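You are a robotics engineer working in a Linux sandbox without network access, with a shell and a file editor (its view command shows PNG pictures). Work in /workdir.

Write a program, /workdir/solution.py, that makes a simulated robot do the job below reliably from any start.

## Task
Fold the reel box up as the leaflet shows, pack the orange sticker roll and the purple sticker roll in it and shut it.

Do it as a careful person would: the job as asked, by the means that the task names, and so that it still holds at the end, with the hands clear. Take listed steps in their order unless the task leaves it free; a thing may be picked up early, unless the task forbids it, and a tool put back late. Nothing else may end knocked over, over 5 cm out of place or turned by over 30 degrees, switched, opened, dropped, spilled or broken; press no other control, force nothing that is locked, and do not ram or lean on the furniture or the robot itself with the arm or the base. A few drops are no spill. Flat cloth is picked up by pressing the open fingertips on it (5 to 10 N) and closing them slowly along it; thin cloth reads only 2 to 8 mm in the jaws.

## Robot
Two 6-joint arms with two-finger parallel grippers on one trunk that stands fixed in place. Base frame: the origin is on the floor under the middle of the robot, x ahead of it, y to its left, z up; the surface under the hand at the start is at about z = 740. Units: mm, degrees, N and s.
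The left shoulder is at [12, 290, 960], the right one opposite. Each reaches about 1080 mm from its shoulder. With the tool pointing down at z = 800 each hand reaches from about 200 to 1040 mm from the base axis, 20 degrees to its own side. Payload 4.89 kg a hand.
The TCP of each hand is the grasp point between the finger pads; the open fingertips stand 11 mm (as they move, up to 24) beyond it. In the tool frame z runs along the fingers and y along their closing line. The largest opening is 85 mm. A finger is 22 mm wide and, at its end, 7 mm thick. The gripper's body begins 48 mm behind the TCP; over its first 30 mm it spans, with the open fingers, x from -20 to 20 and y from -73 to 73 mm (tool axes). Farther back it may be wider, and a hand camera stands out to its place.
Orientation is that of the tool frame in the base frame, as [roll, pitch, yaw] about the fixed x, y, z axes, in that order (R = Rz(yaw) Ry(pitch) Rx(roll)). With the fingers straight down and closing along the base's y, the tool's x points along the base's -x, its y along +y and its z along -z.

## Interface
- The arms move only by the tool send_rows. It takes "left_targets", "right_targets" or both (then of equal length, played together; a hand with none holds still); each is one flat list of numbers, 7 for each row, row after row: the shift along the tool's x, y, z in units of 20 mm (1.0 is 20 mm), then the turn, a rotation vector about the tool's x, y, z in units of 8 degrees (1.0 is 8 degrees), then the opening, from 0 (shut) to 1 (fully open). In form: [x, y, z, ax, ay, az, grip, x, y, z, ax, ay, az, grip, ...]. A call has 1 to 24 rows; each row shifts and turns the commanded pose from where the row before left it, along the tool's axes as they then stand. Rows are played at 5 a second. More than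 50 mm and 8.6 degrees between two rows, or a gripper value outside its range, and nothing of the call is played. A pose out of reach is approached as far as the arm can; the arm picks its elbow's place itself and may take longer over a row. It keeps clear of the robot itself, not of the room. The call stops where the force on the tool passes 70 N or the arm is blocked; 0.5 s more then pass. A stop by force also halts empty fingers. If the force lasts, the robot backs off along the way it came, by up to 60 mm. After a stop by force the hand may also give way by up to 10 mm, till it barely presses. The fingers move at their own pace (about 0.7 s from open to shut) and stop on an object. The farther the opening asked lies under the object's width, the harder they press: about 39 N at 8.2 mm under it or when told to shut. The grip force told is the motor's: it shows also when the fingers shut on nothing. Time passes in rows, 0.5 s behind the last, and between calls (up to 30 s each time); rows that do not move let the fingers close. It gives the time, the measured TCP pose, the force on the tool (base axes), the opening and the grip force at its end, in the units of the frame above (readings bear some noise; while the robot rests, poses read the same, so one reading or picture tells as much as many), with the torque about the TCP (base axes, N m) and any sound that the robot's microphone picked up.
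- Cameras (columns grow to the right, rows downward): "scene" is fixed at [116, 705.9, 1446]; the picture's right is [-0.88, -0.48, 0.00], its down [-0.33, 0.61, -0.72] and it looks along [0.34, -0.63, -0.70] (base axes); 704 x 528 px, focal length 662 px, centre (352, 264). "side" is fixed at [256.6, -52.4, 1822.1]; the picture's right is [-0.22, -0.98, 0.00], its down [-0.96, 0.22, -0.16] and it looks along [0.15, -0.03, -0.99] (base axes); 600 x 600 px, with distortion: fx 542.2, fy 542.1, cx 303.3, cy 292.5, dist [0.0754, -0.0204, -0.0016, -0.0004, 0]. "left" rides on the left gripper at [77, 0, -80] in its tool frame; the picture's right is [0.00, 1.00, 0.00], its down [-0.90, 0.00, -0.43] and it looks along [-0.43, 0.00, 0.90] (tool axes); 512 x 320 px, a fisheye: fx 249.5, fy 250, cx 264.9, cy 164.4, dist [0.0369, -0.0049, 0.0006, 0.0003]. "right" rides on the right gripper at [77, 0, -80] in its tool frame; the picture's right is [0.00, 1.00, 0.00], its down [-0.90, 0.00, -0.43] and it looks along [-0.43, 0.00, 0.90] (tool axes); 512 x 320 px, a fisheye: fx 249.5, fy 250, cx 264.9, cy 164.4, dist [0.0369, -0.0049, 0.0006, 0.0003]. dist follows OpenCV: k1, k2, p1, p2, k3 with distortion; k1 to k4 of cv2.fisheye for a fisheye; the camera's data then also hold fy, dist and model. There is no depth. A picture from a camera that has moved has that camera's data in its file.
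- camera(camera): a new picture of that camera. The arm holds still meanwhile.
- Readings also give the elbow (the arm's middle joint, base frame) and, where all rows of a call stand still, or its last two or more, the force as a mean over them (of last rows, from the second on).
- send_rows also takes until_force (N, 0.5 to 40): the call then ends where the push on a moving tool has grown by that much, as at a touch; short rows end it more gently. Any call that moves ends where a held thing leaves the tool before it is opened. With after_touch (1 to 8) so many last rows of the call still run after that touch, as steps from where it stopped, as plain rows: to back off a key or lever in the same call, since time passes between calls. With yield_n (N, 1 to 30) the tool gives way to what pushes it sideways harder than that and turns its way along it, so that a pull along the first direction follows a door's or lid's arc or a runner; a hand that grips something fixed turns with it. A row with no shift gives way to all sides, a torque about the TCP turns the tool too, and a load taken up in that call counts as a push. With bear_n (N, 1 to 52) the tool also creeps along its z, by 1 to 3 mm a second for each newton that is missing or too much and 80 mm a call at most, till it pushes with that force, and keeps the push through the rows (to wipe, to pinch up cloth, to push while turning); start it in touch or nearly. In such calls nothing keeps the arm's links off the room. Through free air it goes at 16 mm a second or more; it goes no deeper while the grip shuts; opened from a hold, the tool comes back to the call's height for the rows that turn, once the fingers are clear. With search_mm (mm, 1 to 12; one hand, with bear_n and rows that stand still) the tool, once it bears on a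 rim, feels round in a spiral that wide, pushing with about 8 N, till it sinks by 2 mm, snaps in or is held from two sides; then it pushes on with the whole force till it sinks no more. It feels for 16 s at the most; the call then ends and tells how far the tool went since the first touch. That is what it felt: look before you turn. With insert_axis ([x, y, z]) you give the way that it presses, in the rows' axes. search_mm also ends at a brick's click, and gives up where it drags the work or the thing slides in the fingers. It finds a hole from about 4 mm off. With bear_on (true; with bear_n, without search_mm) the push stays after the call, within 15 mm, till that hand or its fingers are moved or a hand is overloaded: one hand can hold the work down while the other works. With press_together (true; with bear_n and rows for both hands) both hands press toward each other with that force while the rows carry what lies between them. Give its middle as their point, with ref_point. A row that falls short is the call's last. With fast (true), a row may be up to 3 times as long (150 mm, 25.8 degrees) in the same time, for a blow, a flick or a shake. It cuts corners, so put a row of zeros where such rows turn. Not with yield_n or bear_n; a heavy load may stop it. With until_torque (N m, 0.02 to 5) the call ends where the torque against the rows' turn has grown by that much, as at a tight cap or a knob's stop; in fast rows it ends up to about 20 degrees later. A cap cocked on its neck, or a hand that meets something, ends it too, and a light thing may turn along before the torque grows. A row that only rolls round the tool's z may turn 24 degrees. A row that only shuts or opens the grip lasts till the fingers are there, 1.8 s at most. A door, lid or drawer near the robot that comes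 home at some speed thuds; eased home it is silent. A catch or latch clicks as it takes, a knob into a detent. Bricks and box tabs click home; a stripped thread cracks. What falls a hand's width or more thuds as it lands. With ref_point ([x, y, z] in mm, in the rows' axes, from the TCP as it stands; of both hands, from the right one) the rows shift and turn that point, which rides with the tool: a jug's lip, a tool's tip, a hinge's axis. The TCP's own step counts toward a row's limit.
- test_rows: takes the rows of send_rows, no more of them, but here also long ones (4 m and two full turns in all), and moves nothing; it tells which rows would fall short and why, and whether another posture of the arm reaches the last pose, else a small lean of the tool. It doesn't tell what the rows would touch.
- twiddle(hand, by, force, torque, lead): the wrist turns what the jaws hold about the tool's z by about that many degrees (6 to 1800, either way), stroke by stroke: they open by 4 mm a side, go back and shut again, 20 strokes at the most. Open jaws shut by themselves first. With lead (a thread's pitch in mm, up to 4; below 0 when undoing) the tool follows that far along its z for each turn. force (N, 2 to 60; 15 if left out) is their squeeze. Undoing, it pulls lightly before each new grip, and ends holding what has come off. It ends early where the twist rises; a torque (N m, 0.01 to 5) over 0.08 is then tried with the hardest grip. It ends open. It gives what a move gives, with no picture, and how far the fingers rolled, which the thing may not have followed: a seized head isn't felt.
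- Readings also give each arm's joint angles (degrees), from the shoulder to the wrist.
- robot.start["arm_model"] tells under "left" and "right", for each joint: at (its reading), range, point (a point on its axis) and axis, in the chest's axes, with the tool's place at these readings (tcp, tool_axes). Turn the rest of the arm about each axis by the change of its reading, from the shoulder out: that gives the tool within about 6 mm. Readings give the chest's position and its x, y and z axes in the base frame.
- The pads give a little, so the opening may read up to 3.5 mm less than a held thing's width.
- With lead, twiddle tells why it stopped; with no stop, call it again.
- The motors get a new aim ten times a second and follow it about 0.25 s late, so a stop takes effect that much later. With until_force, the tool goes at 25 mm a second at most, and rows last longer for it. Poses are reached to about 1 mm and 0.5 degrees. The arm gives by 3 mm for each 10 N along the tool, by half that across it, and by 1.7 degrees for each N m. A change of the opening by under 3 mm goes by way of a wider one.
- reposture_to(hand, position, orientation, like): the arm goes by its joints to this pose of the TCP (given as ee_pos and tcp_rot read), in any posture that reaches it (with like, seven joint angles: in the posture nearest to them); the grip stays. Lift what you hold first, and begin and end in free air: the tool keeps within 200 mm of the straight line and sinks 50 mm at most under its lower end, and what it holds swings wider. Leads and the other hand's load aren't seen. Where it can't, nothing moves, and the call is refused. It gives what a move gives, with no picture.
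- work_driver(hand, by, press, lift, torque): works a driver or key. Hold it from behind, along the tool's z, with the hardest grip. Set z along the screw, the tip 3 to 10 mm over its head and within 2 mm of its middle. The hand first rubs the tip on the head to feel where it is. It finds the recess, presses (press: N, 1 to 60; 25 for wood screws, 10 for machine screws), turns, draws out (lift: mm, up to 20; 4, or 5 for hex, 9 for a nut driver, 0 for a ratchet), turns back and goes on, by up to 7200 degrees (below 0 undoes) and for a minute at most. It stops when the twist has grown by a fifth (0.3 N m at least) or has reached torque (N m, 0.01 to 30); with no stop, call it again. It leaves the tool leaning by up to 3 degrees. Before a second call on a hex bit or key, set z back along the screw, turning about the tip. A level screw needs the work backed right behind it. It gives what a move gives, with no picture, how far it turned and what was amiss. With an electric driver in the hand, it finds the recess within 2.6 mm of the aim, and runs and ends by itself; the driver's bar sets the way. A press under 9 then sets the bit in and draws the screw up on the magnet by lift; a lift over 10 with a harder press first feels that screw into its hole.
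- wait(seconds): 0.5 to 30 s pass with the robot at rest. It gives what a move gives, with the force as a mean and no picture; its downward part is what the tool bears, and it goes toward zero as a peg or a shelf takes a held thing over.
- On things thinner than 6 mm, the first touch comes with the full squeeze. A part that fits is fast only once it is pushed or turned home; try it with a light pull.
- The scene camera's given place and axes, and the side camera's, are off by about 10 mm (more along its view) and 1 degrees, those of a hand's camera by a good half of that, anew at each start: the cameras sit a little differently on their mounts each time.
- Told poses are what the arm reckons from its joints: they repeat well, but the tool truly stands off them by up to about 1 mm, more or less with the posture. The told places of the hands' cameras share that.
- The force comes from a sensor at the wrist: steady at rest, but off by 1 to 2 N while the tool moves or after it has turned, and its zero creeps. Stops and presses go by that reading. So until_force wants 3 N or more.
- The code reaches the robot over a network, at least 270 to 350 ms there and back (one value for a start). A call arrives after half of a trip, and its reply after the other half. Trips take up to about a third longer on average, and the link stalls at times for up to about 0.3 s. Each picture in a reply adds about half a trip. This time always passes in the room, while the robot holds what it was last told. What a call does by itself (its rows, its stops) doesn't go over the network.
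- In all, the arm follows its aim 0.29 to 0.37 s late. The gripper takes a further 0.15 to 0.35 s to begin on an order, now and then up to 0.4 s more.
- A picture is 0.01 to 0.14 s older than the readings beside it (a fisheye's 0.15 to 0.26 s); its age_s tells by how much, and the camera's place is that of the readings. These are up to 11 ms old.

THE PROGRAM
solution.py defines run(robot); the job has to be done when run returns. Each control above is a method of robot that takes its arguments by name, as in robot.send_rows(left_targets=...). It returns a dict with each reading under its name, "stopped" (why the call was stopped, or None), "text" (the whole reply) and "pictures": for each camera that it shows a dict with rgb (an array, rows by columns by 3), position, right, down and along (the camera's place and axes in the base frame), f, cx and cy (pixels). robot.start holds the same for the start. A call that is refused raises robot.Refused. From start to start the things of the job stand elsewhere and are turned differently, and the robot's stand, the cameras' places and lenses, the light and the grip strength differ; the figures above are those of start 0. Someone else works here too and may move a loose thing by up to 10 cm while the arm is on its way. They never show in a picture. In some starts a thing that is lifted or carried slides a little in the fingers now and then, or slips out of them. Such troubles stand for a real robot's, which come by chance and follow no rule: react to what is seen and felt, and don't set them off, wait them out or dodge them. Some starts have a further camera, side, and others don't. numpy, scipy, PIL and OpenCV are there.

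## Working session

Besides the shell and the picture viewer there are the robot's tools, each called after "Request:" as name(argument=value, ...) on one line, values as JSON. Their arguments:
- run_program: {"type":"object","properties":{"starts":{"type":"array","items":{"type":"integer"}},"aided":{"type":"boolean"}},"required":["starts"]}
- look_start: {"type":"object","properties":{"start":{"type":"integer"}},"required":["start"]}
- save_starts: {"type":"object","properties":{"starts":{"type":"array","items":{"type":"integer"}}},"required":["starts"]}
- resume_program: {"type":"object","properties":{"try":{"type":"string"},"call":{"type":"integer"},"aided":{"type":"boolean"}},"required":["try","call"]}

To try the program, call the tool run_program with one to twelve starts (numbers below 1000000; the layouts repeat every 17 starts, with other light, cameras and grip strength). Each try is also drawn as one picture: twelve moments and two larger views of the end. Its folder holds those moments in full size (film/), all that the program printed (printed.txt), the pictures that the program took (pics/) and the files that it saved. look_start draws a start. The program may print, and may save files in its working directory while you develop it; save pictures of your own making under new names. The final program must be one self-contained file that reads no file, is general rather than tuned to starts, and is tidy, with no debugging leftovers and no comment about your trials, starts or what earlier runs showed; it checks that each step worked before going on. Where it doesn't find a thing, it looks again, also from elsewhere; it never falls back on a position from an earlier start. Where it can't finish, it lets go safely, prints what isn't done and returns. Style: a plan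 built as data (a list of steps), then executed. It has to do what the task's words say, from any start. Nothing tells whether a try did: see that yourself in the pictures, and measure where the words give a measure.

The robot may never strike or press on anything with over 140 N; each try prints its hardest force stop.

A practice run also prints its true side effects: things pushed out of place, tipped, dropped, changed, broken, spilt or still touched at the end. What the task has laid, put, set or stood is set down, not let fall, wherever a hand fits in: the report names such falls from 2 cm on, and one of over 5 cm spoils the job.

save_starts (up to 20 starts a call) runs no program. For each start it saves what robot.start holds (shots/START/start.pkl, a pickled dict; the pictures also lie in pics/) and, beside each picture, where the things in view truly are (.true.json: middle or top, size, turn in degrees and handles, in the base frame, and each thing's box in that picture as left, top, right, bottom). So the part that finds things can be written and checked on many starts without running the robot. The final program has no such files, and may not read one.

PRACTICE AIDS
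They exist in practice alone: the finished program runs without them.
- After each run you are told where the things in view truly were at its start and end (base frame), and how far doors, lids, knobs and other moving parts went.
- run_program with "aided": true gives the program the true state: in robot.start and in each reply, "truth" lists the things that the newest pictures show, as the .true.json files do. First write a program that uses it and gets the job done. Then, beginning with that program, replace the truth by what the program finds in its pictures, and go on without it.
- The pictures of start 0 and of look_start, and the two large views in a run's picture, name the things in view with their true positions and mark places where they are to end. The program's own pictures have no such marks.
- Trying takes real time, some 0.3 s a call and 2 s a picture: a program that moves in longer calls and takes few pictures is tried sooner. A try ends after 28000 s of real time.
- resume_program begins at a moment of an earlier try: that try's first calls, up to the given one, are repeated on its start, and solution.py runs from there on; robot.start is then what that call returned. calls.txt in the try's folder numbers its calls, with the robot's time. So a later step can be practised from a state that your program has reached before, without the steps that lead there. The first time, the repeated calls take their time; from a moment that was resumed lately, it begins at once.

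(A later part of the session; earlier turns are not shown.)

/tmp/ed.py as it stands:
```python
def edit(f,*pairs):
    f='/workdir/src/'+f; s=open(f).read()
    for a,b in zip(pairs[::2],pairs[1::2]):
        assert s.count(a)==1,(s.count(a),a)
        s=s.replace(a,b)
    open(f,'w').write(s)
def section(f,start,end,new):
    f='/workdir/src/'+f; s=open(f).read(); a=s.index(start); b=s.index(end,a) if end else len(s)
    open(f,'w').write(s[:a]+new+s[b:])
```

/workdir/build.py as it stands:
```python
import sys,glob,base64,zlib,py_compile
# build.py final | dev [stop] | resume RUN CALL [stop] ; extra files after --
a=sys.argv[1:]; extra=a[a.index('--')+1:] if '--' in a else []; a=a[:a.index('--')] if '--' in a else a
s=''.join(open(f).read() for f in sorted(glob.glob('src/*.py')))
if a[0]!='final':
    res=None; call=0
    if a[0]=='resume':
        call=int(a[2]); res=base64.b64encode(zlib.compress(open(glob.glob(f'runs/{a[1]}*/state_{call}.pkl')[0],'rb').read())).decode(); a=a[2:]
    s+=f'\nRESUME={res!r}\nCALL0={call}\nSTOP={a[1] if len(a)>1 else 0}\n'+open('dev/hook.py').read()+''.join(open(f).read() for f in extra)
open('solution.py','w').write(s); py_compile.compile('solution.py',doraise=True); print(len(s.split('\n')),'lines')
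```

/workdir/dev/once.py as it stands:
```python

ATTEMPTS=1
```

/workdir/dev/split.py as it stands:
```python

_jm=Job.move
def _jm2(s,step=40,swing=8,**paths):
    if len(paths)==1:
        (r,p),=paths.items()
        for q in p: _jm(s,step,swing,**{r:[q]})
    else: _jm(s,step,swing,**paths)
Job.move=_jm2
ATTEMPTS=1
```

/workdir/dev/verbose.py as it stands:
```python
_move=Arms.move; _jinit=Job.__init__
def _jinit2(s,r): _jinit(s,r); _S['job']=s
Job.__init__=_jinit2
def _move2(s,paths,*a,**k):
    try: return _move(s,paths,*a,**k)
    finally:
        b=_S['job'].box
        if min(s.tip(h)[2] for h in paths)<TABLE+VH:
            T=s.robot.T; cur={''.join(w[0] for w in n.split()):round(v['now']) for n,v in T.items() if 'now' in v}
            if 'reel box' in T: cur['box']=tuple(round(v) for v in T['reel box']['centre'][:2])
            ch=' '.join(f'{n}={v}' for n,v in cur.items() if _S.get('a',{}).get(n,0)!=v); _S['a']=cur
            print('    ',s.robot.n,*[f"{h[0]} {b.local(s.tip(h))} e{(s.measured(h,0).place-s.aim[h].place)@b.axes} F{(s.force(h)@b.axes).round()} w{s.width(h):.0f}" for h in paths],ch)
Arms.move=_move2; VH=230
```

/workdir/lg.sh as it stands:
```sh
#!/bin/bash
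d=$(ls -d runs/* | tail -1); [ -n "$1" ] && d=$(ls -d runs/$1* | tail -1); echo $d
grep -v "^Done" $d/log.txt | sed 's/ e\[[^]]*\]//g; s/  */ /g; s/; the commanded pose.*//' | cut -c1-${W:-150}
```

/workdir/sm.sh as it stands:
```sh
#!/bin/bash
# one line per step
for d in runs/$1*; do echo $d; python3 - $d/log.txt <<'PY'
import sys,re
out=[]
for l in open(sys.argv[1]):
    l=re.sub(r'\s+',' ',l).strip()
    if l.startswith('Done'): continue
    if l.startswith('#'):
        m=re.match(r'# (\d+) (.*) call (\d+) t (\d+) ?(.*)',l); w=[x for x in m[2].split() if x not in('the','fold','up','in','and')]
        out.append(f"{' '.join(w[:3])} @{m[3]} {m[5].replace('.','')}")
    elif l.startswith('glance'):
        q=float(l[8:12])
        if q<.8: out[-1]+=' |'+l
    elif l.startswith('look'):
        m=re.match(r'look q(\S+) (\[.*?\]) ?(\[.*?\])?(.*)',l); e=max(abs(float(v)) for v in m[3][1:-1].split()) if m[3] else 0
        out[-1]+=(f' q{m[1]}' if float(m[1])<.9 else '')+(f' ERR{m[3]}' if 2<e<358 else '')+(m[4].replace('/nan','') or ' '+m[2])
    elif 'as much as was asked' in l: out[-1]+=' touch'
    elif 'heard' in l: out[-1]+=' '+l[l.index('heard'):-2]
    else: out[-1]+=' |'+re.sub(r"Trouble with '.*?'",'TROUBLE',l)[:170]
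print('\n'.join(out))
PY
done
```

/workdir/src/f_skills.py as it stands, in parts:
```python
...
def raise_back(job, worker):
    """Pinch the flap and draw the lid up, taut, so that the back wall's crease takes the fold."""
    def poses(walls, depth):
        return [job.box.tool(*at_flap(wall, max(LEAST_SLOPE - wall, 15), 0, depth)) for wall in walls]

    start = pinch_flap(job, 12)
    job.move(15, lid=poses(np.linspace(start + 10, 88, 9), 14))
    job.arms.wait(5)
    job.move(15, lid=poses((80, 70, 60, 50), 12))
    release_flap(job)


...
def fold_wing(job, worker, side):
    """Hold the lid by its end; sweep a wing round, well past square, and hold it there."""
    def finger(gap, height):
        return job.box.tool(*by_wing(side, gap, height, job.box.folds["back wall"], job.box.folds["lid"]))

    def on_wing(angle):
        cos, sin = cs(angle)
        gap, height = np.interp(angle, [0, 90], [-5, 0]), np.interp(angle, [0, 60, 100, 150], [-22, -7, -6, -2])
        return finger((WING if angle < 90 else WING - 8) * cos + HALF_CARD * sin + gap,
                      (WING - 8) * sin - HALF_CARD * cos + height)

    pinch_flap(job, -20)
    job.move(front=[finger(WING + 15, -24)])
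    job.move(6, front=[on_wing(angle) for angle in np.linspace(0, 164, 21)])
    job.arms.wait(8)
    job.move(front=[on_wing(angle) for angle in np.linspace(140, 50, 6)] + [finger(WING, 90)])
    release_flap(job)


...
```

Request:
resume_program(try="049_start25", call=250, aided=true)

```text
start 25: the program ran to its end; ended at 691 s after 68 calls; force stops 0; side effects: none; picture: runs/053_start25/film.png
truly, at the start (base frame, mm): reel box middle [511.0, 233.0, 741.0], turned -12.0 degrees; sticker roll middle [359.0, 5.0, 750.0], turned -58.0 degrees; reel box inside top [511.0, 235.0, 743.0], turned -12.0 degrees; sticker roll middle [681.0, -52.0, 750.0], turned -68.0 degrees; reel box right lid wing middle [640.0, 415.0, 741.0], turned to 0.0 degrees (shut 90.0, open 0.0); reel box lid middle [553.0, 430.0, 741.0], turned to 0.0 degrees (shut 90.0, open 0.0); reel box right back ear middle [628.0, 313.0, 741.0], turned to 0.0 degrees (shut 90.0, open 0.0); reel box lid flap middle [573.0, 521.0, 741.0], turned to 0.0 degrees (shut 90.0, open 0.0); reel box back wall middle [533.0, 334.0, 741.0], turned to -0.0 degrees (shut 90.0, open 0.0); reel box left lid wing middle [468.0, 451.0, 741.0], turned to 0.0 degrees (shut 90.0, open 0.0); leaflet middle [806.0, 227.0, 873.0], turned -75.0 degrees; reel box left back ear middle [437.0, 354.0, 741.0], turned to 0.0 degrees (shut 90.0, open 0.0); reel box right side middle [607.0, 213.0, 741.0], turned to -0.0 degrees (shut 90.0, open 0.0); reel box right front ear middle [585.0, 110.0, 741.0], turned to -0.0 degrees (shut 90.0, open 0.0); reel box left side middle [415.0, 254.0, 741.0], turned to -0.0 degrees (shut 90.0, open 0.0); reel box inner wall middle [478.0, 79.0, 741.0],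 turned to 0.0 degrees (shut 90.0, open 0.0)
truly, at the end (base frame, mm): reel box middle [468.0, 239.0, 741.0], turned -2.0 degrees; sticker roll middle [359.0, 5.0, 750.0], turned -58.0 degrees; reel box inside top [468.0, 241.0, 743.0], turned -2.0 degrees; sticker roll middle [681.0, -52.0, 750.0], turned -68.0 degrees; reel box lid flap middle [475.0, 481.0, 871.0], turned to 53.5 degrees (shut 90.0, open 0.0); reel box left lid wing middle [404.0, 414.0, 827.0], turned to 93.4 degrees (shut 90.0, open 0.0); reel box right lid wing middle [541.0, 410.0, 827.0], turned to 92.9 degrees (shut 90.0, open 0.0); reel box lid middle [473.0, 419.0, 810.0], turned to -0.1 degrees (shut 90.0, open 0.0); reel box wall top middle [465.0, 163.0, 790.0], turned to 86.8 degrees (shut 90.0, open 0.0); reel box front wall middle [465.0, 160.0, 766.0], turned to 89.4 degrees (shut 90.0, open 0.0); reel box inner wall middle [465.0, 167.0, 766.0], turned to 92.3 degrees (shut 90.0, open 0.0); reel box left side middle [394.0, 241.0, 766.0], turned to 91.5 degrees (shut 90.0, open 0.0); reel box right side middle [541.0, 237.0, 766.0], turned to 91.6 degrees (shut 90.0, open 0.0); reel box back wall middle [470.0, 338.0, 755.0], turned to 34.2 degrees (shut 90.0, open 0.0); reel box right back ear middle [516.0, 314.0, 765.0], turned to 89.4 degrees (shut 90.0, open 0.0); reel box left back ear middle [423.0, 316.0, 765.0], turned to 91.2 degrees (shut 90.0, open 0.0)
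truly, parts that move: reel box right lid wing turns from 90 (shut) to 0 (open) degrees: 0 at the start, 0 to 156.3 on the way, 92.9 at the end; reel box lid turns from 90 (shut) to 0 (open) degrees: 0 at the start, -2.5 to 1.3 on the way, -0.1 at the end; reel box right back ear turns from 90 (shut) to 0 (open) degrees: 0 at the start, 0 to 89.5 on the way, 89.4 at the end; reel box lid flap turns from 90 (shut) to 0 (open) degrees: 0 at the start, 0 to 94.4 on the way, 53.5 at the end; reel box back wall turns from 90 (shut) to 0 (open) degrees: -0 at the start, -0 to 37.1 on the way, 34.2 at the end; reel box left lid wing turns from 90 (shut) to 0 (open) degrees: 0 at the start, 0 to 157.2 on the way, 93.4 at the end; reel box left back ear turns from 90 (shut) to 0 (open) degrees: 0 at the start, 0 to 91.3 on the way, 91.2 at the end; reel box right side turns from 90 (shut) to 0 (open) degrees: -0 at the start, -0 to 91.6 on the way, 91.6 at the end
The box is folded, packed and shut.
```

```bash
cd /workdir && W=220 ./lg.sh
```

```text
runs/053_start25
# 14 fold in the near wing call 250 t 534 [5.]
 251 l [ 0.5 300.7 202.5] F[-0. -1. -0.] w40 r [-131.3 172.1 106.7] F[-0. -0. -1.] w0 lf=13 wt=87 fw=89 iw=92 ls=92 rs=92 bw=37 lbe=91 rbe=90 box=(486, 239)
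 glance q0.98 [-0.4 -1.1 -0.1]
 254 l [ 0.5 300.7 202.4] F[-0. 0. -0.] w40 r [-131.3 172.1 106.8] F[ 0. -0. 0.] w0 
 255 l [ -0.1 300. 182.6] F[-0. -0. -0.] w40 r [-131.3 172.2 87.1] F[ 0. -0. 0.] w0 
 256 l [ 0.1 270.3 154.3] F[ 0. 0. -0.] w40 
 257 l [ 0.1 220.2 106. ] F[-0. -0. -0.] w3 lf=2 l=-1 box=(486, 238)
 258 r [-131.7 194.5 56.5] F[ 0. -0. 0.] w0 lf=1
 260 r [-47.6 174.4 84.6] F[-4. -1. 3.] w0 l=1 llw=156 bw=36 box=(492, 239)
 262 r [-116.6 126.6 148.5] F[-0. 0. -0.] w0 l=0 llw=94 rbe=89 box=(487, 239)
 263 l [ 0.2 222. 107.1] F[ 0. -0. -0.] w40 lf=7
 264 l [ -0.2 290.6 157.5] F[ 0. -1. -0.] w40 
 look q0.99 [487.7 239.3 -1.2] [ 0.7 0.3 -0.2] nw=93/94 bw=38/36 l=-3/-0
# 15 fold in the far wing call 268 t 578 [-3.]
 slide lid 73 [487.7 239.3 -1.2] -> [467.7 239.3 -1.2]
 271 l [72.7 0.6 90.1] F[2. 2. 9.] w26 
 glance q0.96 [ 0.8 -0.1 0.2]
 274 l [73.3 0. 50.2] F[0. 0. 0.] w26 rfe=90
 275 l [73. 0.2 30.2] F[0. 0. 0.] w26 
 276 l [72.9 0.2 30.1] F[0. 0. 1.] w3 
 277 l [53.3 -0.2 30.4] F[0. 0. 0.] w3 box=(468, 239)
 278 l [73.3 0.2 30.7] F[0. 0. 0.] w26 
 279 l [72.7 0.1 89.6] F[ 0. 0. -0.] w26 
 look q0.99 [467.6 239.9 -1.4] [-0.4 0.9 -0.4]
 284 l [ 0.2 301.1 202.2] F[-1. -2. -9.] w40 r [131.4 171.9 106.7] F[0. 1. 1.] w0 
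 glance q0.98 [-0.1 0. -0.2]
 287 l [ 0.1 301. 202.4] F[0. 0. 0.] w40 r [131.7 171.8 106.5] F[ 0. -0. 0.] w0 
 288 l [ -0.5 300.2 182.3] F[ 0. 0. -0.] w40 r [131.4 171.8 86.5] F[-0. 0. 1.] w0 
 289 l [ -0.3 273.8 150.2] F[-0. -1. -0.] w40 
 290 l [ -0.3 222.7 103.5] F[ 0. -0. 0.] w3 lf=1 l=-2
 291 r [131.1 194.3 56.1] F[0. 0. 1.] w0 
 293 r [ 48.3 175.5 83.5] F[ 4. -2. 3.] w0 l=0 rlw=155 bw=35 box=(462, 239)
 295 r [116.6 129.6 148.7] F[0. 0. 0.] w0 l=-1 llw=93 rlw=93 bw=36 box=(466, 239)
 296 l [ -0.2 223.6 104.3] F[-0. -0. 0.] w40 lf=7 box=(467, 239)
 297 l [ -0.5 293.9 152.9] F[-0. -0. -0.] w40 
 look q0.99 [466.7 239.6 -1.7] [-0.3 0.6 0.3] fw=93/93 bw=38/36 l=-5/-1
# 16 fold in the flap call 301 t 651 [55.]
 302 l [ 0.6 300.5 202.3] F[0. 0. 0.] w40 r [-0. 0.1 89.7] F[ 0. -1. 1.] w0 
 glance q0.98 [-0. -1.1 -0.1]
 305 l [ 0.3 300.7 202.4] F[ 0. 0. -0.] w40 r [ 0.1 -0.4 12.4] F[-0. 0. -0.] w0 
 306 l [ -0.2 300.7 183.1] F[0. 0. 0.] w40 r [ 0. -0.2 6.4] F[-6. -5. 29.] w0 
 307 l [ -0.7 276.1 147.4] F[0. 0. 0.] w40 
 308 l [ -0.5 249.7 121. ] F[ 1. -0. 0.] w3 lf=11 bw=35
 309 l [ -0.7 233.2 122.3] F[1. 5. 3.] w3 lf=94 l=1 bw=33 box=(468, 240)
 311 l [ -0.2 241.7 125.5] F[2. 4. 3.] w3 lf=55 bw=34
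 312 l [ -0. 242.1 126.9] F[-0. 2. 1.] w40 lf=54 l=0
 313 l [ -0.9 241.8 211.2] F[0. 2. 1.] w40 
 314 r [ 0.2 -0.6 89.4] F[-1. -0. -0.] w0 box=(468, 239)
 look q0.99 [467.8 239.6 -1.6] [-0.2 0.6 0.4] f=49/54 bw=33/34 l=1/-0
The box is folded, packed and shut.
```

```bash
cd /workdir && python3 - <<'E'
exec(open('/tmp/ed.py').read())
edit('f_skills.py',"np.linspace(0, 164, 21)","np.linspace(0, 168, 22)","np.linspace(start + 10, 88, 9)","np.linspace(start + 10, 92, 9)")
E
python3 build.py dev
```

```text
1439 lines
```

Request:
run_program(starts=[39,43,40,34,48], aided=true)

```text
start 39: the program ran to its end; ended at 637 s after 322 calls; force stops 0; side effects: none; picture: runs/054_start39/film.png
truly, at the start (base frame, mm): reel box middle [696.0, 158.0, 741.0], turned -41.0 degrees; sticker roll middle [451.0, 8.0, 750.0], turned 138.0 degrees; reel box inside top [697.0, 159.0, 743.0], turned -41.0 degrees; sticker roll middle [745.0, -85.0, 750.0], turned -108.0 degrees; reel box left side middle [622.0, 222.0, 741.0], turned to -0.0 degrees (shut 90.0, open 0.0); reel box left back ear middle [689.0, 300.0, 741.0], turned to 0.0 degrees (shut 90.0, open 0.0); reel box left front ear middle [553.0, 143.0, 741.0], turned to -0.0 degrees (shut 90.0, open 0.0); reel box back wall middle [764.0, 236.0, 741.0], turned to -0.0 degrees (shut 90.0, open 0.0); reel box left lid wing middle [764.0, 370.0, 741.0], turned to 0.0 degrees (shut 90.0, open 0.0); reel box front wall middle [629.0, 80.0, 741.0], turned to -0.0 degrees (shut 90.0, open 0.0); reel box wall top middle [611.0, 59.0, 741.0], turned to -0.0 degrees (shut 90.0, open 0.0); reel box lid middle [828.0, 310.0, 741.0], turned to 0.0 degrees (shut 90.0, open 0.0); reel box inner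 wall middle [593.0, 39.0, 741.0], turned to 0.0 degrees (shut 90.0, open 0.0); reel box right side middle [770.0, 94.0, 741.0], turned to -0.0 degrees (shut 90.0, open 0.0); reel box right back ear middle [838.0, 171.0, 741.0], turned to 0.0 degrees (shut 90.0, open 0.0); reel box right front ear middle [702.0, 14.0, 741.0], turned to -0.0 degrees (shut 90.0, open 0.0)
truly, at the end (base frame, mm): reel box middle [648.0, 102.0, 741.0], turned -34.0 degrees; sticker roll middle [451.0, 8.0, 750.0], turned 138.0 degrees; reel box inside top [649.0, 104.0, 743.0], turned -34.0 degrees; sticker roll middle [745.0, -85.0, 750.0], turned -108.0 degrees; reel box lid flap middle [808.0, 338.0, 805.0], turned to 0.1 degrees (shut 90.0, open 0.0); reel box wall top middle [605.0, 39.0, 790.0], turned to 83.1 degrees (shut 90.0, open 0.0); reel box inner wall middle [607.0, 43.0, 767.0], turned to 96.0 degrees (shut 90.0, open 0.0); reel box right side middle [709.0, 61.0, 766.0], turned to 91.6 degrees (shut 90.0, open 0.0); reel box left side middle [587.0, 143.0, 766.0], turned to 91.5 degrees (shut 90.0, open 0.0); reel box front wall middle [603.0, 37.0, 766.0], turned to 89.5 degrees (shut 90.0, open 0.0); reel box left back ear middle [652.0, 190.0, 765.0], turned to 91.3 degrees (shut 90.0, open 0.0); reel box right back ear middle [729.0, 139.0, 765.0], turned to 90.4 degrees (shut 90.0, open 0.0); reel box left front ear middle [569.0, 64.0, 765.0], turned to 89.6 degrees (shut 90.0, open 0.0); reel box right front ear middle [642.0, 15.0, 765.0], turned to 89.6 degrees (shut 90.0, open 0.0); reel box back wall middle [705.0, 187.0, 749.0], turned to 18.8 degrees (shut 90.0, open 0.0); reel box lid middle [758.0, 264.0, 778.0], turned to -2.1 degrees (shut 90.0,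 open 0.0)
truly, parts that move: reel box left side turns from 90 (shut) to 0 (open) degrees: -0 at the start, -0 to 159.3 on the way, 91.5 at the end; reel box left back ear turns from 90 (shut) to 0 (open) degrees: 0 at the start, -73.6 to 159.1 on the way, 91.3 at the end; reel box left front ear turns from 90 (shut) to 0 (open) degrees: -0 at the start, -73.7 to 160.3 on the way, 89.6 at the end; reel box back wall turns from 90 (shut) to 0 (open) degrees: -0 at the start, -0.1 to 70 on the way, 18.8 at the end; reel box left lid wing turns from 90 (shut) to 0 (open) degrees: 0 at the start, 0 to 0.1 on the way, 0.1 at the end; reel box front wall turns from 90 (shut) to 0 (open) degrees: -0 at the start, -0.7 to 91 on the way, 89.5 at the end; reel box wall top turns from 90 (shut) to 0 (open) degrees: -0 at the start, -0.3 to 98.5 on the way, 83.1 at the end; reel box lid turns from 90 (shut) to 0 (open) degrees: 0 at the start, -2.9 to 0 on the way, -2.1 at the end
Trouble with 'lift the back wall off the table': an arm touches something
Trouble with 'stand the back wall up': a hand cannot reach its place
Trouble with 'stand the back wall up': a hand cannot reach its place
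Trouble with 'stand the back wall up': a hand cannot reach its place
Trouble with 'stand the back wall up': a hand cannot reach its place
Trouble with 'stand the back wall up': a hand cannot reach its place
Not done: stand the back wall up; fold in the far wing; fold in the near wing; fold in the flap; pack the orange roll; pack the purple roll; shut the lid

start 43: the program ran to its end; ended at 776 s after 370 calls; force stops 0; side effects: none; picture: runs/054_start43/film.png
truly, at the start (base frame, mm): reel box middle [406.0, 164.0, 741.0], turned 23.0 degrees; sticker roll middle [410.0, -84.0, 750.0], turned 114.0 degrees; reel box inside top [405.0, 165.0, 743.0], turned 23.0 degrees; sticker roll middle [499.0, -171.0, 750.0], turned 121.0 degrees; reel box right back ear middle [456.0, 297.0, 741.0], turned to 0.0 degrees (shut 90.0, open 0.0); reel box right side middle [496.0, 202.0, 741.0], turned to -0.0 degrees (shut 90.0, open 0.0); reel box right lid wing middle [407.0, 386.0, 741.0], turned to 0.0 degrees (shut 90.0, open 0.0); reel box back wall middle [366.0, 259.0, 741.0], turned to -0.0 degrees (shut 90.0, open 0.0); reel box lid middle [327.0, 349.0, 741.0], turned to -0.0 degrees (shut 90.0, open 0.0); reel box right front ear middle [537.0, 106.0, 741.0], turned to -0.0 degrees (shut 90.0, open 0.0); leaflet middle [787.0, 222.0, 873.0], turned -85.0 degrees; reel box front wall middle [446.0, 69.0, 741.0], turned to -0.0 degrees (shut 90.0, open 0.0); reel box left back ear middle [276.0, 220.0, 741.0], turned to 0.0 degrees (shut 90.0, open 0.0); reel box lid flap middle [291.0, 435.0, 741.0], turned to 0.0 degrees (shut 90.0, open 0.0); reel box wall top middle [457.0, 44.0, 741.0], turned to -0.0 degrees (shut 90.0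, open 0.0); reel box left side middle [316.0, 126.0, 741.0], turned to -0.0 degrees (shut 90.0, open 0.0)
truly, at the end (base frame, mm): reel box middle [467.0, 167.0, 741.0], turned 18.0 degrees; sticker roll middle [496.0, 177.0, 753.0], turned 132.0 degrees; reel box inside top [467.0, 168.0, 743.0], turned 18.0 degrees; sticker roll middle [435.0, 157.0, 753.0], turned 134.0 degrees; reel box wall top middle [491.0, 95.0, 790.0], turned to 89.9 degrees (shut 90.0, open 0.0); reel box lid flap middle [489.0, 103.0, 768.0], turned to 86.3 degrees (shut 90.0, open 0.0); reel box lid middle [465.0, 174.0, 788.0], turned to 93.3 degrees (shut 90.0, open 0.0); reel box front wall middle [492.0, 92.0, 766.0], turned to 89.4 degrees (shut 90.0, open 0.0); reel box inner wall middle [490.0, 98.0, 766.0], turned to 89.2 degrees (shut 90.0, open 0.0); reel box left front ear middle [449.0, 81.0, 765.0], turned to 89.6 degrees (shut 90.0, open 0.0); reel box right front ear middle [533.0, 109.0, 765.0], turned to 89.6 degrees (shut 90.0, open 0.0); reel box left lid wing middle [402.0, 150.0, 770.0], turned to 96.1 degrees (shut 90.0, open 0.0); reel box right lid wing middle [530.0, 192.0, 770.0], turned to 95.2 degrees (shut 90.0, open 0.0); reel box back wall middle [442.0, 243.0, 766.0], turned to 87.4 degrees (shut 90.0, open 0.0); reel box left side middle [398.0, 144.0, 766.0], turned to 91.5 degrees (shut 90.0, open 0.0); reel box right side middle [537.0, 190.0, 766.0], turned to 91.5 degrees (shut 90.0, open 0.0)
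truly, parts that move: reel box right back ear turns from 90 (shut) to 0 (open) degrees: 0 at the start, -75.3 to 155.7 on the way, 89.5 at the end; reel box right side turns from 90 (shut) to 0 (open) degrees: -0 at the start, -0 to 159.8 on the way, 91.5 at the end; reel box right lid wing turns from 90 (shut) to 0 (open) degrees: 0 at the start, 0 to 160.4 on the way, 95.2 at the end; reel box back wall turns from 90 (shut) to 0 (open) degrees: -0 at the start, -0.6 to 90.6 on the way, 87.4 at the end; reel box lid turns from 90 (shut) to 0 (open) degrees: -0 at the start, -2.4 to 93.3 on the way, 93.3 at the end; reel box right front ear turns from 90 (shut) to 0 (open) degrees: -0 at the start, -75.3 to 157.3 on the way, 89.6 at the end; reel box front wall turns from 90 (shut) to 0 (open) degrees: -0 at the start, -0 to 90.9 on the way, 89.4 at the end; reel box left back ear turns from 90 (shut) to 0 (open) degrees: 0 at the start, -73.2 to 157.6 on the way, 89.5 at the end
The box is folded, packed and shut.

start 40: the program ran to its end; ended at 669 s after 354 calls; force stops 0; side effects: none; picture: runs/054_start40/film.png
truly, at the start (base frame, mm): reel box middle [727.0, 91.0, 741.0], turned -169.0 degrees; sticker roll middle [533.0, 25.0, 750.0], turned 76.0 degrees; reel box inside top [727.0, 90.0, 743.0], turned -169.0 degrees; sticker roll middle [595.0, -106.0, 750.0], turned 57.0 degrees; reel box right lid wing middle [678.0, -126.0, 741.0], turned to 0.0 degrees (shut 90.0, open 0.0); reel box right back ear middle [650.0, -28.0, 741.0], turned to 0.0 degrees (shut 90.0, open 0.0); reel box lid middle [764.0, -106.0, 741.0], turned to 0.0 degrees (shut 90.0, open 0.0); reel box right side middle [630.0, 73.0, 741.0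], turned to -0.0 degrees (shut 90.0, open 0.0); reel box right front ear middle [611.0, 177.0, 741.0], turned to -0.0 degrees (shut 90.0, open 0.0); reel box lid flap middle [781.0, -198.0, 741.0], turned to 0.0 degrees (shut 90.0, open 0.0); reel box back wall middle [746.0, -10.0, 741.0], turned to -0.0 degrees (shut 90.0, open 0.0); reel box wall top middle [703.0, 220.0, 741.0], turned to -0.0 degrees (shut 90.0, open 0.0); reel box front wall middle [708.0, 193.0, 741.0], turned to -0.0 degrees (shut 90.0, open 0.0); reel box inner wall middle [698.0, 246.0, 741.0], turned to 0.0 degrees (shut 90.0, open 0.0); reel box left lid wing middle [851.0, -93.0, 741.0], turned to 0.0 degrees (shut 90.0, open 0.0); reel box left back ear middle [842.0, 9.0, 741.0], turned to 0.0 degrees (shut 90.0, open 0.0)
truly, at the end (base frame, mm): reel box middle [721.0, 112.0, 741.0], turned -150.0 degrees; sticker roll middle [533.0, 25.0, 750.0], turned 76.0 degrees; reel box inside top [722.0, 111.0, 743.0], turned -150.0 degrees; sticker roll middle [595.0, -106.0, 750.0], turned 57.0 degrees; reel box wall top middle [683.0, 178.0, 790.0], turned to 86.0 degrees (shut 90.0, open 0.0); reel box front wall middle [681.0, 181.0, 766.0], turned to 89.4 degrees (shut 90.0, open 0.0); reel box inner wall middle [685.0, 175.0, 766.0], turned to 93.2 degrees (shut 90.0, open 0.0); reel box right front ear middle [644.0, 155.0, 766.0], turned to 89.6 degrees (shut 90.0, open 0.0); reel box left front ear middle [721.0, 200.0, 765.0], turned to 89.6 degrees (shut 90.0, open 0.0); reel box lid middle [823.0, -62.0, 742.0], turned to -0.1 degrees (shut 90.0, open 0.0); reel box left side middle [784.0, 149.0, 766.0], turned to 91.5 degrees (shut 90.0, open 0.0); reel box right side middle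 [657.0, 75.0, 766.0], turned to 88.9 degrees (shut 90.0, open 0.0); reel box right back ear middle [718.0, 23.0, 766.0], turned to 91.2 degrees (shut 90.0, open 0.0); reel box right lid wing middle [748.0, -109.0, 742.0], turned to 0.1 degrees (shut 90.0, open 0.0); reel box left back ear middle [799.0, 70.0, 765.0], turned to 90.0 degrees (shut 90.0, open 0.0); reel box lid flap middle [870.0, -142.0, 742.0], turned to 0.2 degrees (shut 90.0, open 0.0)
truly, parts that move: reel box right lid wing turns from 90 (shut) to 0 (open) degrees: 0 at the start, 0 to 0.2 on the way, 0.1 at the end; reel box right back ear turns from 90 (shut) to 0 (open) degrees: 0 at the start, -71.2 to 158.5 on the way, 91.2 at the end; reel box lid turns from 90 (shut) to 0 (open) degrees: 0 at the start, -0.4 to 0.2 on the way, -0.1 at the end; reel box right side turns from 90 (shut) to 0 (open) degrees: -0 at the start, -0 to 158.5 on the way, 88.9 at the end; reel box right front ear turns from 90 (shut) to 0 (open) degrees: -0 at the start, -71.3 to 158.3 on the way, 89.6 at the end; reel box lid flap turns from 90 (shut) to 0 (open) degrees: 0 at the start, 0 to 0.2 on the way, 0.2 at the end; reel box back wall turns from 90 (shut) to 0 (open) degrees: -0 at the start, -0.2 to 0.4 on the way, 0.1 at the end; reel box wall top turns from 90 (shut) to 0 (open) degrees: -0 at the start, -0.3 to 98.5 on the way, 86 at the end
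Trouble with 'lift the back wall off the table': the back wall stands at 1 degrees
Trouble with 'lift the back wall off the table': the back wall stands at 1 degrees
Trouble with 'lift the back wall off the table': the back wall stands at 1 degrees
Trouble with 'lift the back wall off the table': the back wall stands at 1 degrees
Trouble with 'lift the back wall off the table': the back wall stands at 1 degrees
Not done: lift the back wall off the table; stand the back wall up; fold in the far wing; fold in the near wing; fold in the flap; pack the orange roll; pack the purple roll; shut the lid

start 34: the program ran to its end; ended at 843 s after 399 calls; force stops 0; side effects: none; picture: runs/054_start34/film.png
truly, at the start (base frame, mm): reel box middle [329.0, 63.0, 741.0], turned -17.0 degrees; sticker roll middle [436.0, -152.0, 750.0], turned -94.0 degrees; reel box inside top [329.0, 65.0, 743.0], turned -17.0 degrees; sticker roll middle [472.0, -287.0, 750.0], turned -150.0 degrees; leaflet middle [707.0, 197.0, 873.0], turned -108.0 degrees; reel box right back ear middle [452.0, 134.0, 741.0], turned to 0.0 degrees (shut 90.0, open 0.0); reel box right side middle [423.0, 35.0, 741.0], turned to -0.0 degrees (shut 90.0, open 0.0); reel box right lid wing middle [471.0, 234.0, 741.0], turned to 0.0 degrees (shut 90.0, open 0.0); reel box back wall middle [358.0, 162.0, 741.0], turned to -0.0 degrees (shut 90.0, open 0.0); reel box lid middle [386.0, 256.0, 741.0], turned to 0.0 degrees (shut 90.0, open 0.0); reel box right front ear middle [393.0, -65.0, 741.0], turned to -0.0 degrees (shut 90.0, open 0.0); reel box lid flap middle [413.0, 346.0, 741.0], turned to 0.0 degrees (shut 90.0, open 0.0); reel box front wall middle [299.0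, -36.0, 741.0], turned to -0.0 degrees (shut 90.0, open 0.0); reel box left back ear middle [264.0, 190.0, 741.0], turned to 0.0 degrees (shut 90.0, open 0.0); reel box wall top middle [292.0, -62.0, 741.0], turned to -0.0 degrees (shut 90.0, open 0.0); reel box left lid wing middle [303.0, 284.0, 741.0], turned to 0.0 degrees (shut 90.0, open 0.0)
truly, at the end (base frame, mm): reel box middle [398.0, 85.0, 741.0], turned -13.0 degrees; sticker roll middle [427.0, 79.0, 753.0], turned -107.0 degrees; reel box inside top [398.0, 87.0, 743.0], turned -13.0 degrees; sticker roll middle [363.0, 94.0, 753.0], turned -163.0 degrees; reel box wall top middle [381.0, 11.0, 789.0], turned to 91.3 degrees (shut 90.0, open 0.0); reel box lid flap middle [383.0, 19.0, 768.0], turned to 86.3 degrees (shut 90.0, open 0.0); reel box lid middle [400.0, 92.0, 788.0], turned to 93.4 degrees (shut 90.0, open 0.0); reel box front wall middle [380.0, 8.0, 766.0], turned to 89.4 degrees (shut 90.0, open 0.0); reel box inner wall middle [382.0, 15.0, 766.0], turned to 87.9 degrees (shut 90.0, open 0.0); reel box left front ear middle [337.0, 21.0, 766.0], turned to 89.6 degrees (shut 90.0, open 0.0); reel box right front ear middle [425.0, 1.0, 766.0], turned to 89.6 degrees (shut 90.0, open 0.0); reel box left lid wing middle [333.0, 104.0, 770.0], turned to 96.7 degrees (shut 90.0, open 0.0); reel box right lid wing middle [465.0, 74.0, 770.0], turned to 95.7 degrees (shut 90.0, open 0.0); reel box back wall middle [416.0, 163.0, 766.0], turned to 87.5 degrees (shut 90.0, open 0.0); reel box left side middle [326.0, 102.0, 766.0], turned to 89.5 degrees (shut 90.0, open 0.0); reel box right side middle [470.0, 68.0, 766.0], turned to 89.5 degrees (shut 90.0, open 0.0)
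truly, parts that move: reel box right back ear turns from 90 (shut) to 0 (open) degrees: 0 at the start, -75.2 to 156.9 on the way, 89.4 at the end; reel box right side turns from 90 (shut) to 0 (open) degrees: -0 at the start, -0 to 159.8 on the way, 89.5 at the end; reel box right lid wing turns from 90 (shut) to 0 (open) degrees: 0 at the start, 0 to 161.1 on the way, 95.7 at the end; reel box back wall turns from 90 (shut) to 0 (open) degrees: -0 at the start, -0.1 to 90.6 on the way, 87.5 at the end; reel box lid turns from 90 (shut) to 0 (open) degrees: 0 at the start, -2.7 to 93.4 on the way, 93.4 at the end; reel box right front ear turns from 90 (shut) to 0 (open) degrees: -0 at the start, -75.3 to 156.9 on the way, 89.6 at the end; reel box lid flap turns from 90 (shut) to 0 (open) degrees: 0 at the start, 0 to 98.7 on the way, 86.3 at the end; reel box front wall turns from 90 (shut) to 0 (open) degrees: -0 at the start, -0.4 to 90.9 on the way, 89.4 at the end
Trouble with 'lift the back wall off the table': the back wall stands at 6 degrees
The box is folded, packed and shut.

start 48: the program ran to its end; ended at 790 s after 372 calls; force stops 0; side effects: none; picture: runs/054_start48/film.png
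truly, at the start (base frame, mm): reel box middle [408.0, 242.0, 741.0], turned -14.0 degrees; sticker roll middle [250.0, -195.0, 750.0], turned -154.0 degrees; reel box inside top [409.0, 244.0, 743.0], turned -14.0 degrees; sticker roll middle [480.0, -150.0, 750.0], turned -60.0 degrees; leaflet middle [711.0, 226.0, 873.0], turned -93.0 degrees; reel box right lid wing middle [544.0, 418.0, 741.0], turned to 0.0 degrees (shut 90.0, open 0.0); reel box right back ear middle [529.0, 317.0, 741.0], turned to 0.0 degrees (shut 90.0, open 0.0); reel box lid middle [458.0, 437.0, 741.0], turned to 0.0 degrees (shut 90.0, open 0.0); reel box lid flap middle [481.0, 527.0, 741.0], turned to 0.0 degrees (shut 90.0, open 0.0); reel box right side middle [504.0, 218.0, 741.0], turned to -0.0 degrees (shut 90.0, open 0.0); reel box back wall middle [434.0, 342.0, 741.0], turned to -0.0 degrees (shut 90.0, open 0.0); reel box left lid wing middle [373.0, 462.0, 741.0], turned to 0.0 degrees (shut 90.0, open 0.0); reel box left back ear middle [339.0, 366.0, 741.0], turned to 0.0 degrees (shut 90.0, open 0.0); reel box right front ear middle [478.0, 116.0, 741.0], turned to -0.0 degrees (shut 90.0, open 0.0)
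truly, at the end (base frame, mm): reel box middle [427.0, 104.0, 741.0], turned 1.0 degrees; sticker roll middle [456.0, 105.0, 753.0], turned -153.0 degrees; reel box inside top [427.0, 106.0, 743.0], turned 1.0 degrees; sticker roll middle [390.0, 104.0, 753.0], turned -59.0 degrees; reel box wall top middle [429.0, 28.0, 790.0], turned to 87.8 degrees (shut 90.0, open 0.0); reel box lid flap middle [429.0, 36.0, 770.0], turned to 87.1 degrees (shut 90.0, open 0.0); reel box lid middle [427.0, 111.0, 790.0], turned to 92.5 degrees (shut 90.0, open 0.0); reel box front wall middle [429.0, 25.0, 766.0], turned to 89.4 degrees (shut 90.0, open 0.0); reel box inner wall middle [429.0, 32.0, 766.0], turned to 91.3 degrees (shut 90.0, open 0.0); reel box left front ear middle [385.0, 27.0, 765.0], turned to 89.6 degrees (shut 90.0, open 0.0); reel box right front ear middle [473.0, 29.0, 765.0], turned to 89.6 degrees (shut 90.0, open 0.0); reel box left lid wing middle [360.0, 107.0, 771.0], turned to 95.5 degrees (shut 90.0, open 0.0); reel box right lid wing middle [495.0, 109.0, 771.0], turned to 96.3 degrees (shut 90.0, open 0.0); reel box left side middle [354.0, 102.0, 766.0], turned to 91.5 degrees (shut 90.0, open 0.0); reel box back wall middle [426.0, 184.0, 766.0], turned to 87.4 degrees (shut 90.0, open 0.0); reel box right side middle [501.0, 106.0, 766.0], turned to 91.5 degrees (shut 90.0, open 0.0)
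truly, parts that move: reel box right lid wing turns from 90 (shut) to 0 (open) degrees: 0 at the start, 0 to 162.3 on the way, 96.3 at the end; reel box right back ear turns from 90 (shut) to 0 (open) degrees: 0 at the start, -71.9 to 157.2 on the way, 89.5 at the end; reel box lid turns from 90 (shut) to 0 (open) degrees: 0 at the start, -2.3 to 92.5 on the way, 92.5 at the end; reel box lid flap turns from 90 (shut) to 0 (open) degrees: 0 at the start, 0 to 100.3 on the way, 87.1 at the end; reel box right side turns from 90 (shut) to 0 (open) degrees: -0 at the start, -0 to 158.7 on the way, 91.5 at the end; reel box back wall turns from 90 (shut) to 0 (open) degrees: -0 at the start, -0.1 to 90.6 on the way, 87.4 at the end; reel box left lid wing turns from 90 (shut) to 0 (open) degrees: 0 at the start, 0 to 163.7 on the way, 95.5 at the end; reel box left back ear turns from 90 (shut) to 0 (open) degrees: 0 at the start, -75.4 to 156.4 on the way, 89.5 at the end
The box is folded, packed and shut.
```

```bash
cd /workdir; ./sm.sh 054 | grep -E "^runs|\||ERR| q0|back wall|wing|flap" | cut -c1-220
```

```text
runs/054_start34
near side @45 [-14] |slide lid 71 [328.8 64.1 -16.6] -> [388.8 84.1 -11.6] [388.1 84.1 -11.7] ns=95/95 nfe=-41/-42 nbe=-42/-42
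roll inner wall @194 [66] |TEXT 202 425.1 ['stopped in row 7 (right hand): the held thing left the tool; the commanded pose is now the measured one'] heard: click, click fw=89/89 wt=91/92 iw=90/88
lift back wall @213 [51] bw=6/6 l=-3/-3 |TROUBLE: the back wall stands at 6 degrees bw=6/6 l=-3/-3
lift back wall @239 [48] bw=8/8 l=-3/-2
stand back wall @263 [99] bw=39/40 l=1/-0 f=13/13
near wing @281 [16] nw=98/98 bw=41/40 l=-3/0
far wing @299 [0] fw=96/96 bw=44/39 l=-8/-1
flap @317 [55] f=51/54 bw=40/38 l=-4/0
shut lid @376 [130] bw=88/88 l=88/93 f=65/86 |The box is folded, packed and shut.
runs/054_start39
lift back wall @197 [61] |TEXT 213 453.6 ['left hand out of reach, approached as far as the arm can: row 11 (row 11: the arm would meet the other arm; short by 5.0 mm and 2.0 degrees)', 'the left  |TROUBLE: an arm touche
lift back wall @224 [71] bw=19/18 l=-2/-2
stand back wall @248 [-82] |slide lid 73 [678.5 112.5 -44.1] -> [648.5 102.5 -34.1] [648.6 102.4 -34.1] |TEXT 264 544.4 ['left hand out of reach, approached as far as the arm can: row 13 (row 13: joint 3 at its end (1 is
stand back wall @276 [13] |TEXT 277 567.4 ['left hand out of reach, approached as far as the arm can: row 13 (row 13: joint 3 at its end (1 is at the shoulder); short by 16.0 mm and 8.0 degrees)'] |TEXT 279 569.9 ['left 
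stand back wall @289 [13] |TEXT 290 588.0 ['left hand out of reach, approached as far as the arm can: row 13 (row 13: joint 3 at its end (1 is at the shoulder); short by 16.0 mm and 8.0 degrees)'] |TEXT 292 590.6 ['left 
stand back wall @302 [13] |TEXT 303 608.7 ['left hand out of reach, approached as far as the arm can: row 13 (row 13: joint 3 at its end (1 is at the shoulder); short by 16.0 mm and 8.0 degrees)'] |TEXT 305 611.2 ['left 
stand back wall @315 [13] |TEXT 316 629.4 ['left hand out of reach, approached as far as the arm can: row 13 (row 13: joint 3 at its end (1 is at the shoulder); short by 16.0 mm and 8.0 degrees)'] |TEXT 318 632.0 ['left 
runs/054_start40
far back ear @110 [-16] |slide front 76 [ 731.2 92.9 -169.4] -> [ 701.2 102.9 -164.4] [ 701.4 102.7 -164.8] fbe=90/90 fs=86/86
lift back wall @212 [48] bw=1/0 l=-1/-0 |TROUBLE: the back wall stands at 1 degrees bw=1/0 l=-1/-0
lift back wall @241 [55] bw=1/0 l=-1/-0 |TROUBLE: the back wall stands at 1 degrees bw=1/0 l=-1/-0
lift back wall @270 [62] bw=1/0 l=-1/-0 |TROUBLE: the back wall stands at 1 degrees bw=1/0 l=-1/-0
lift back wall @299 [70] bw=1/0 l=-1/-0 |TROUBLE: the back wall stands at 1 degrees bw=1/0 l=-1/-0
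lift back wall @329 [80] bw=1/0 l=-1/-0 |TROUBLE: the back wall stands at 1 degrees |Not done: lift the back wall off the table; stand the back wall up; fold in the far wing; fold in the near wing; fold in the flap; pack
runs/054_start43
near back ear @84 [-16] |slide lid 76 [408. 165.7 22.7] -> [458. 165.7 17.7] [458.4 165.5 17.9] nbe=86/91 ns=85/85
roll inner wall @195 [91] |TEXT 203 418.2 ['stopped in row 7 (right hand): the held thing left the tool; the commanded pose is now the measured one'] heard: click, click fw=89/89 wt=91/90 iw=90/89
lift back wall @214 [102] bw=18/16 l=-4/-2
stand back wall @234 [57] bw=41/40 l=-1/-0 f=10/11
far wing @252 [21] fw=96/96 bw=42/40 l=-3/0
near wing @270 [16] nw=97/96 bw=44/40 l=-6/-0
flap @288 [42] f=51/54 bw=42/39 l=-3/-0
shut lid @347 [22] bw=86/87 l=88/93 f=88/86 |The box is folded, packed and shut.
runs/054_start48
near side @46 [-28] |slide lid 71 [408.3 243. -14.5] -> [418.3 103. 0.5] [418.4 103.2 0.1] ns=96/95 nfe=-43/-43 nbe=-43/-43
lift back wall @212 [52] bw=17/17 l=-3/-2
stand back wall @236 [99] bw=40/40 l=0/-0 f=10/10
far wing @254 [16] fw=97/96 bw=41/40 l=-2/0
near wing @272 [15] nw=97/98 bw=42/39 l=-4/-0
flap @290 [55] f=51/53 bw=38/38 l=2/-0
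shut lid @349 [87] bw=87/87 l=88/92 f=88/87 |The box is folded, packed and shut.
```

```bash
cd /workdir && grep -A7 "^# 12" runs/054_start40/log.txt | grep -E "look|#" | cut -c1-120; grep -E "TEXT (213|264)" runs/054_start39/log.txt | cut -c1-330; python3 build.py resume 054_start40 212 13 -- dev/verbose.py dev/once.py dev/split.py
```

```text
# 12 lift the back wall off the table call 212 t 444 [48.]
  look q0.99 [ 706.9  104.4 -160.7] [-1.1  0.4  0.3] bw=1/0 l=-1/-0
  look q0.99 [ 706.9  104.3 -160.7] [-1.1  0.3  0.3] bw=1/0 l=-1/-0
# 12 lift the back wall off the table call 241 t 489 [55.]
  look q0.99 [ 710.4  106.4 -158.2] [-0.6  0.4 -0.2] bw=1/0 l=-1/-0
  look q0.99 [ 710.7  106.6 -158.3] [-0.3  0.6 -0.3] bw=1/0 l=-1/-0
# 12 lift the back wall off the table call 270 t 533 [62.]
  look q0.99 [ 713.6  108.2 -155.6] [-0.4  0.2  0.4] bw=1/0 l=-1/-0
  look q0.99 [ 713.6  108.1 -155.7] [-0.4  0.1  0.3] bw=1/0 l=-1/-0
# 12 lift the back wall off the table call 299 t 579 [70.]
  look q0.99 [ 717.   110.3 -152.7] [-1.   0.3  0.3] bw=1/0 l=-1/-0
  look q0.99 [ 717.3  110.4 -152.8] [-0.7  0.4  0.2] bw=1/0 l=-1/-0
# 12 lift the back wall off the table call 329 t 626 [80.]
  look q0.99 [ 720.3  112.1 -149.8] [-0.7  0.1  0.2] bw=1/0 l=-1/-0
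   TEXT 213 453.6 ['left hand out of reach, approached as far as the arm can: row 11 (row 11: the arm would meet the other arm; short by 5.0 mm and 2.0 degrees)', 'the left forearm leant on something, up to 11 N']
   TEXT 264 544.4 ['left hand out of reach, approached as far as the arm can: row 13 (row 13: joint 3 at its end (1 is at the shoulder); short by 16.0 mm and 8.0 degrees)']
1463 lines
```

Request:
resume_program(try="054_start40", call=212, aided=true)

```text
start 40: the program ran to its end; ended at 500 s after 39 calls; force stops 0; side effects: none; picture: runs/055_start40/film.png
truly, at the start (base frame, mm): reel box middle [727.0, 91.0, 741.0], turned -169.0 degrees; sticker roll middle [533.0, 25.0, 750.0], turned 76.0 degrees; reel box inside top [727.0, 90.0, 743.0], turned -169.0 degrees; sticker roll middle [595.0, -106.0, 750.0], turned 57.0 degrees; reel box right lid wing middle [678.0, -126.0, 741.0], turned to 0.0 degrees (shut 90.0, open 0.0); reel box right back ear middle [650.0, -28.0, 741.0], turned to 0.0 degrees (shut 90.0, open 0.0); reel box lid middle [764.0, -106.0, 741.0], turned to 0.0 degrees (shut 90.0, open 0.0); reel box right side middle [630.0, 73.0, 741.0], turned to -0.0 degrees (shut 90.0, open 0.0); reel box right front ear middle [611.0, 177.0, 741.0], turned to -0.0 degrees (shut 90.0, open 0.0); reel box lid flap middle [781.0, -198.0, 741.0], turned to 0.0 degrees (shut 90.0, open 0.0); reel box back wall middle [746.0, -10.0, 741.0], turned to -0.0 degrees (shut 90.0, open 0.0); reel box wall top middle [703.0, 220.0, 741.0], turned to -0.0 degrees (shut 90.0, open 0.0); reel box front wall middle [708.0, 193.0, 741.0], turned to -0.0 degrees (shut 90.0, open 0.0); reel box inner wall middle [698.0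, 246.0, 741.0], turned to 0.0 degrees (shut 90.0, open 0.0); reel box left lid wing middle [851.0, -93.0, 741.0], turned to 0.0 degrees (shut 90.0, open 0.0); reel box left back ear middle [842.0, 9.0, 741.0], turned to 0.0 degrees (shut 90.0, open 0.0)
truly, at the end (base frame, mm): reel box middle [708.0, 105.0, 741.0], turned -160.0 degrees; sticker roll middle [533.0, 25.0, 750.0], turned 76.0 degrees; reel box inside top [709.0, 103.0, 743.0], turned -160.0 degrees; sticker roll middle [595.0, -106.0, 750.0], turned 57.0 degrees; reel box wall top middle [683.0, 177.0, 790.0], turned to 86.0 degrees (shut 90.0, open 0.0); reel box front wall middle [681.0, 180.0, 766.0], turned to 89.4 degrees (shut 90.0, open 0.0); reel box inner wall middle [684.0, 173.0, 766.0], turned to 93.1 degrees (shut 90.0, open 0.0); reel box right front ear middle [640.0, 161.0, 766.0], turned to 89.6 degrees (shut 90.0, open 0.0); reel box left front ear middle [724.0, 191.0, 765.0], turned to 89.6 degrees (shut 90.0, open 0.0); reel box lid middle [776.0, -85.0, 742.0], turned to -0.2 degrees (shut 90.0, open 0.0); reel box left side middle [777.0, 130.0, 766.0], turned to 91.5 degrees (shut 90.0, open 0.0); reel box right side middle [638.0, 80.0, 766.0], turned to 88.9 degrees (shut 90.0, open 0.0); reel box right back ear middle [689.0, 18.0, 766.0], turned to 91.1 degrees (shut 90.0, open 0.0); reel box right lid wing middle [694.0, -117.0, 742.0], turned to 0.1 degrees (shut 90.0, open 0.0); reel box left back ear middle [777.0, 49.0, 765.0], turned to 90.1 degrees (shut 90.0, open 0.0); reel box lid flap middle [807.0, -173.0, 742.0], turned to 0.1 degrees (shut 90.0, open 0.0)
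truly, parts that move: reel box right lid wing turns from 90 (shut) to 0 (open) degrees: 0 at the start, 0 to 0.2 on the way, 0.1 at the end; reel box right back ear turns from 90 (shut) to 0 (open) degrees: 0 at the start, -71.2 to 158.5 on the way, 91.1 at the end; reel box lid turns from 90 (shut) to 0 (open) degrees: 0 at the start, -0.3 to 0.2 on the way, -0.2 at the end; reel box right side turns from 90 (shut) to 0 (open) degrees: -0 at the start, -0 to 158.5 on the way, 88.9 at the end; reel box right front ear turns from 90 (shut) to 0 (open) degrees: -0 at the start, -71.3 to 158.3 on the way, 89.6 at the end; reel box lid flap turns from 90 (shut) to 0 (open) degrees: 0 at the start, 0 to 0.2 on the way, 0.1 at the end; reel box back wall turns from 90 (shut) to 0 (open) degrees: -0 at the start, -0.2 to 7.9 on the way, 0.1 at the end; reel box wall top turns from 90 (shut) to 0 (open) degrees: -0 at the start, -0.3 to 98.5 on the way, 86 at the end
Trouble with 'lift the back wall off the table': the back wall stands at 1 degrees
Not done: lift the back wall off the table
```

```bash
cd /workdir && W=200 ./lg.sh
```

```text
runs/055_start40
# 12 lift the back wall off the table call 212 t 444 [48.]
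 213 r [-90.3 119.4 90.3] F[ 0. -1. 1.] w0 l [-0.6 -0.2 89.4] F[1. 1. 3.] w0 wt=86 fw=89 iw=93 rfe=90 lfe=90 rs=91 ls=92 rbe=91 lbe=90 box=(705, 103)
 glance q0.97 [-0. -0.3 0.1]
 216 r [-88.9 119.2 22.8] F[ 0. -0. 0.] w0 l [-0.9 0.3 9.9] F[0. 0. 0.] w0 
 217 r [-89.4 119.3 3.3] F[-0. -0. 0.] w0 l [-0.5 0.4 6.7] F[-10. -3. 37.] w0 
 218 r [-89.4 119.3 1.6] F[ 0. -0. 0.] w0 
 219 r [-89. 119.7 0.3] F[ 0. -0. 0.] w0 
 220 r [-89.4 119.2 -0.1] F[ 0. -0. 0.] w0 
 221 r [-89. 119.2 -0.4] F[-2. -1. 3.] w0 
 222 r [-89.8 119.2 0.1] F[ 0. -0. 0.] w0 
 223 l [-0.1 0.5 6.7] F[-10. -2. 43.] w0 
 224 r [-83.8 119.9 0.4] F[-4. 1. 2.] w0 
 225 r [-81.9 119.9 0.3] F[-8. 1. 3.] w0 box=(706, 103)
 226 r [-79.2 120.6 0.7] F[-11. 3. 3.] w0 box=(707, 104)
 227 r [-77.1 121. 0.4] F[-11. 4. 3.] w0 box=(708, 104)
 228 r [-75. 121.5 0.6] F[-12. 6. 3.] w0 box=(709, 105)
 229 r [-73.2 121.5 0.5] F[-13. 6. 4.] w0 box=(710, 105)
 230 r [-72.9 121.2 2.3] F[-9. 5. 0.] w0 bw=2
 231 r [-72.6 120.2 6.1] F[-10. 5. -2.] w0 bw=8
 232 r [-69. 117.2 11. ] F[-0. -0. 0.] w0 bw=0
 233 r [-69.5 115.3 15.3] F[ 1. -0. 0.] w0 
 234 r [-69.6 114.1 19.4] F[ 1. -0. -0.] w0 
 235 r [-69.5 110.9 22.8] F[ 0. -0. -0.] w0 
 236 r [-68.8 109.1 25.8] F[ 0. -0. -0.] w0 
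 237 r [-69.5 105.4 28.6] F[ 0. -1. -0.] w0 
 238 r [-69.7 102.3 31.7] F[ 1. -0. -0.] w0 
 239 r [-69.8 98.7 33.6] F[ 1. -0. 0.] w0 
 240 r [-69.3 97.7 35.4] F[-0. 6. -1.] w0 
 241 r [-69.3 97.7 35.4] F[-0. 6. -1.] w0 
 242 r [-69.4 97.7 35.4] F[-0. 6. -1.] w0 
 243 r [-69.3 97.6 35.4] F[-0. 6. -1.] w0 
 244 r [-69.3 97.6 35.4] F[-0. 6. -1.] w0 
 245 r [-95.2 95.5 35.6] F[ 1. -1. 0.] w0 rs=89
 246 r [-125.5 95.7 35.1] F[ 1. -0. -0.] w0 
 247 l [-1.1 -0. 89.3] F[-0. -0. 0.] w0 r [-124.8 95.5 89.4] F[ 1. -0. -0.] w0 box=(708, 105)
 look q0.99 [ 707.2 104.9 -160.3] [-0.8 -0.1 -0.3] bw=1/0 l=-1/-0
Trouble with 'lift the back wall off the table': the back wall stands at 1 degrees
Not done: lift the back wall off the table
```

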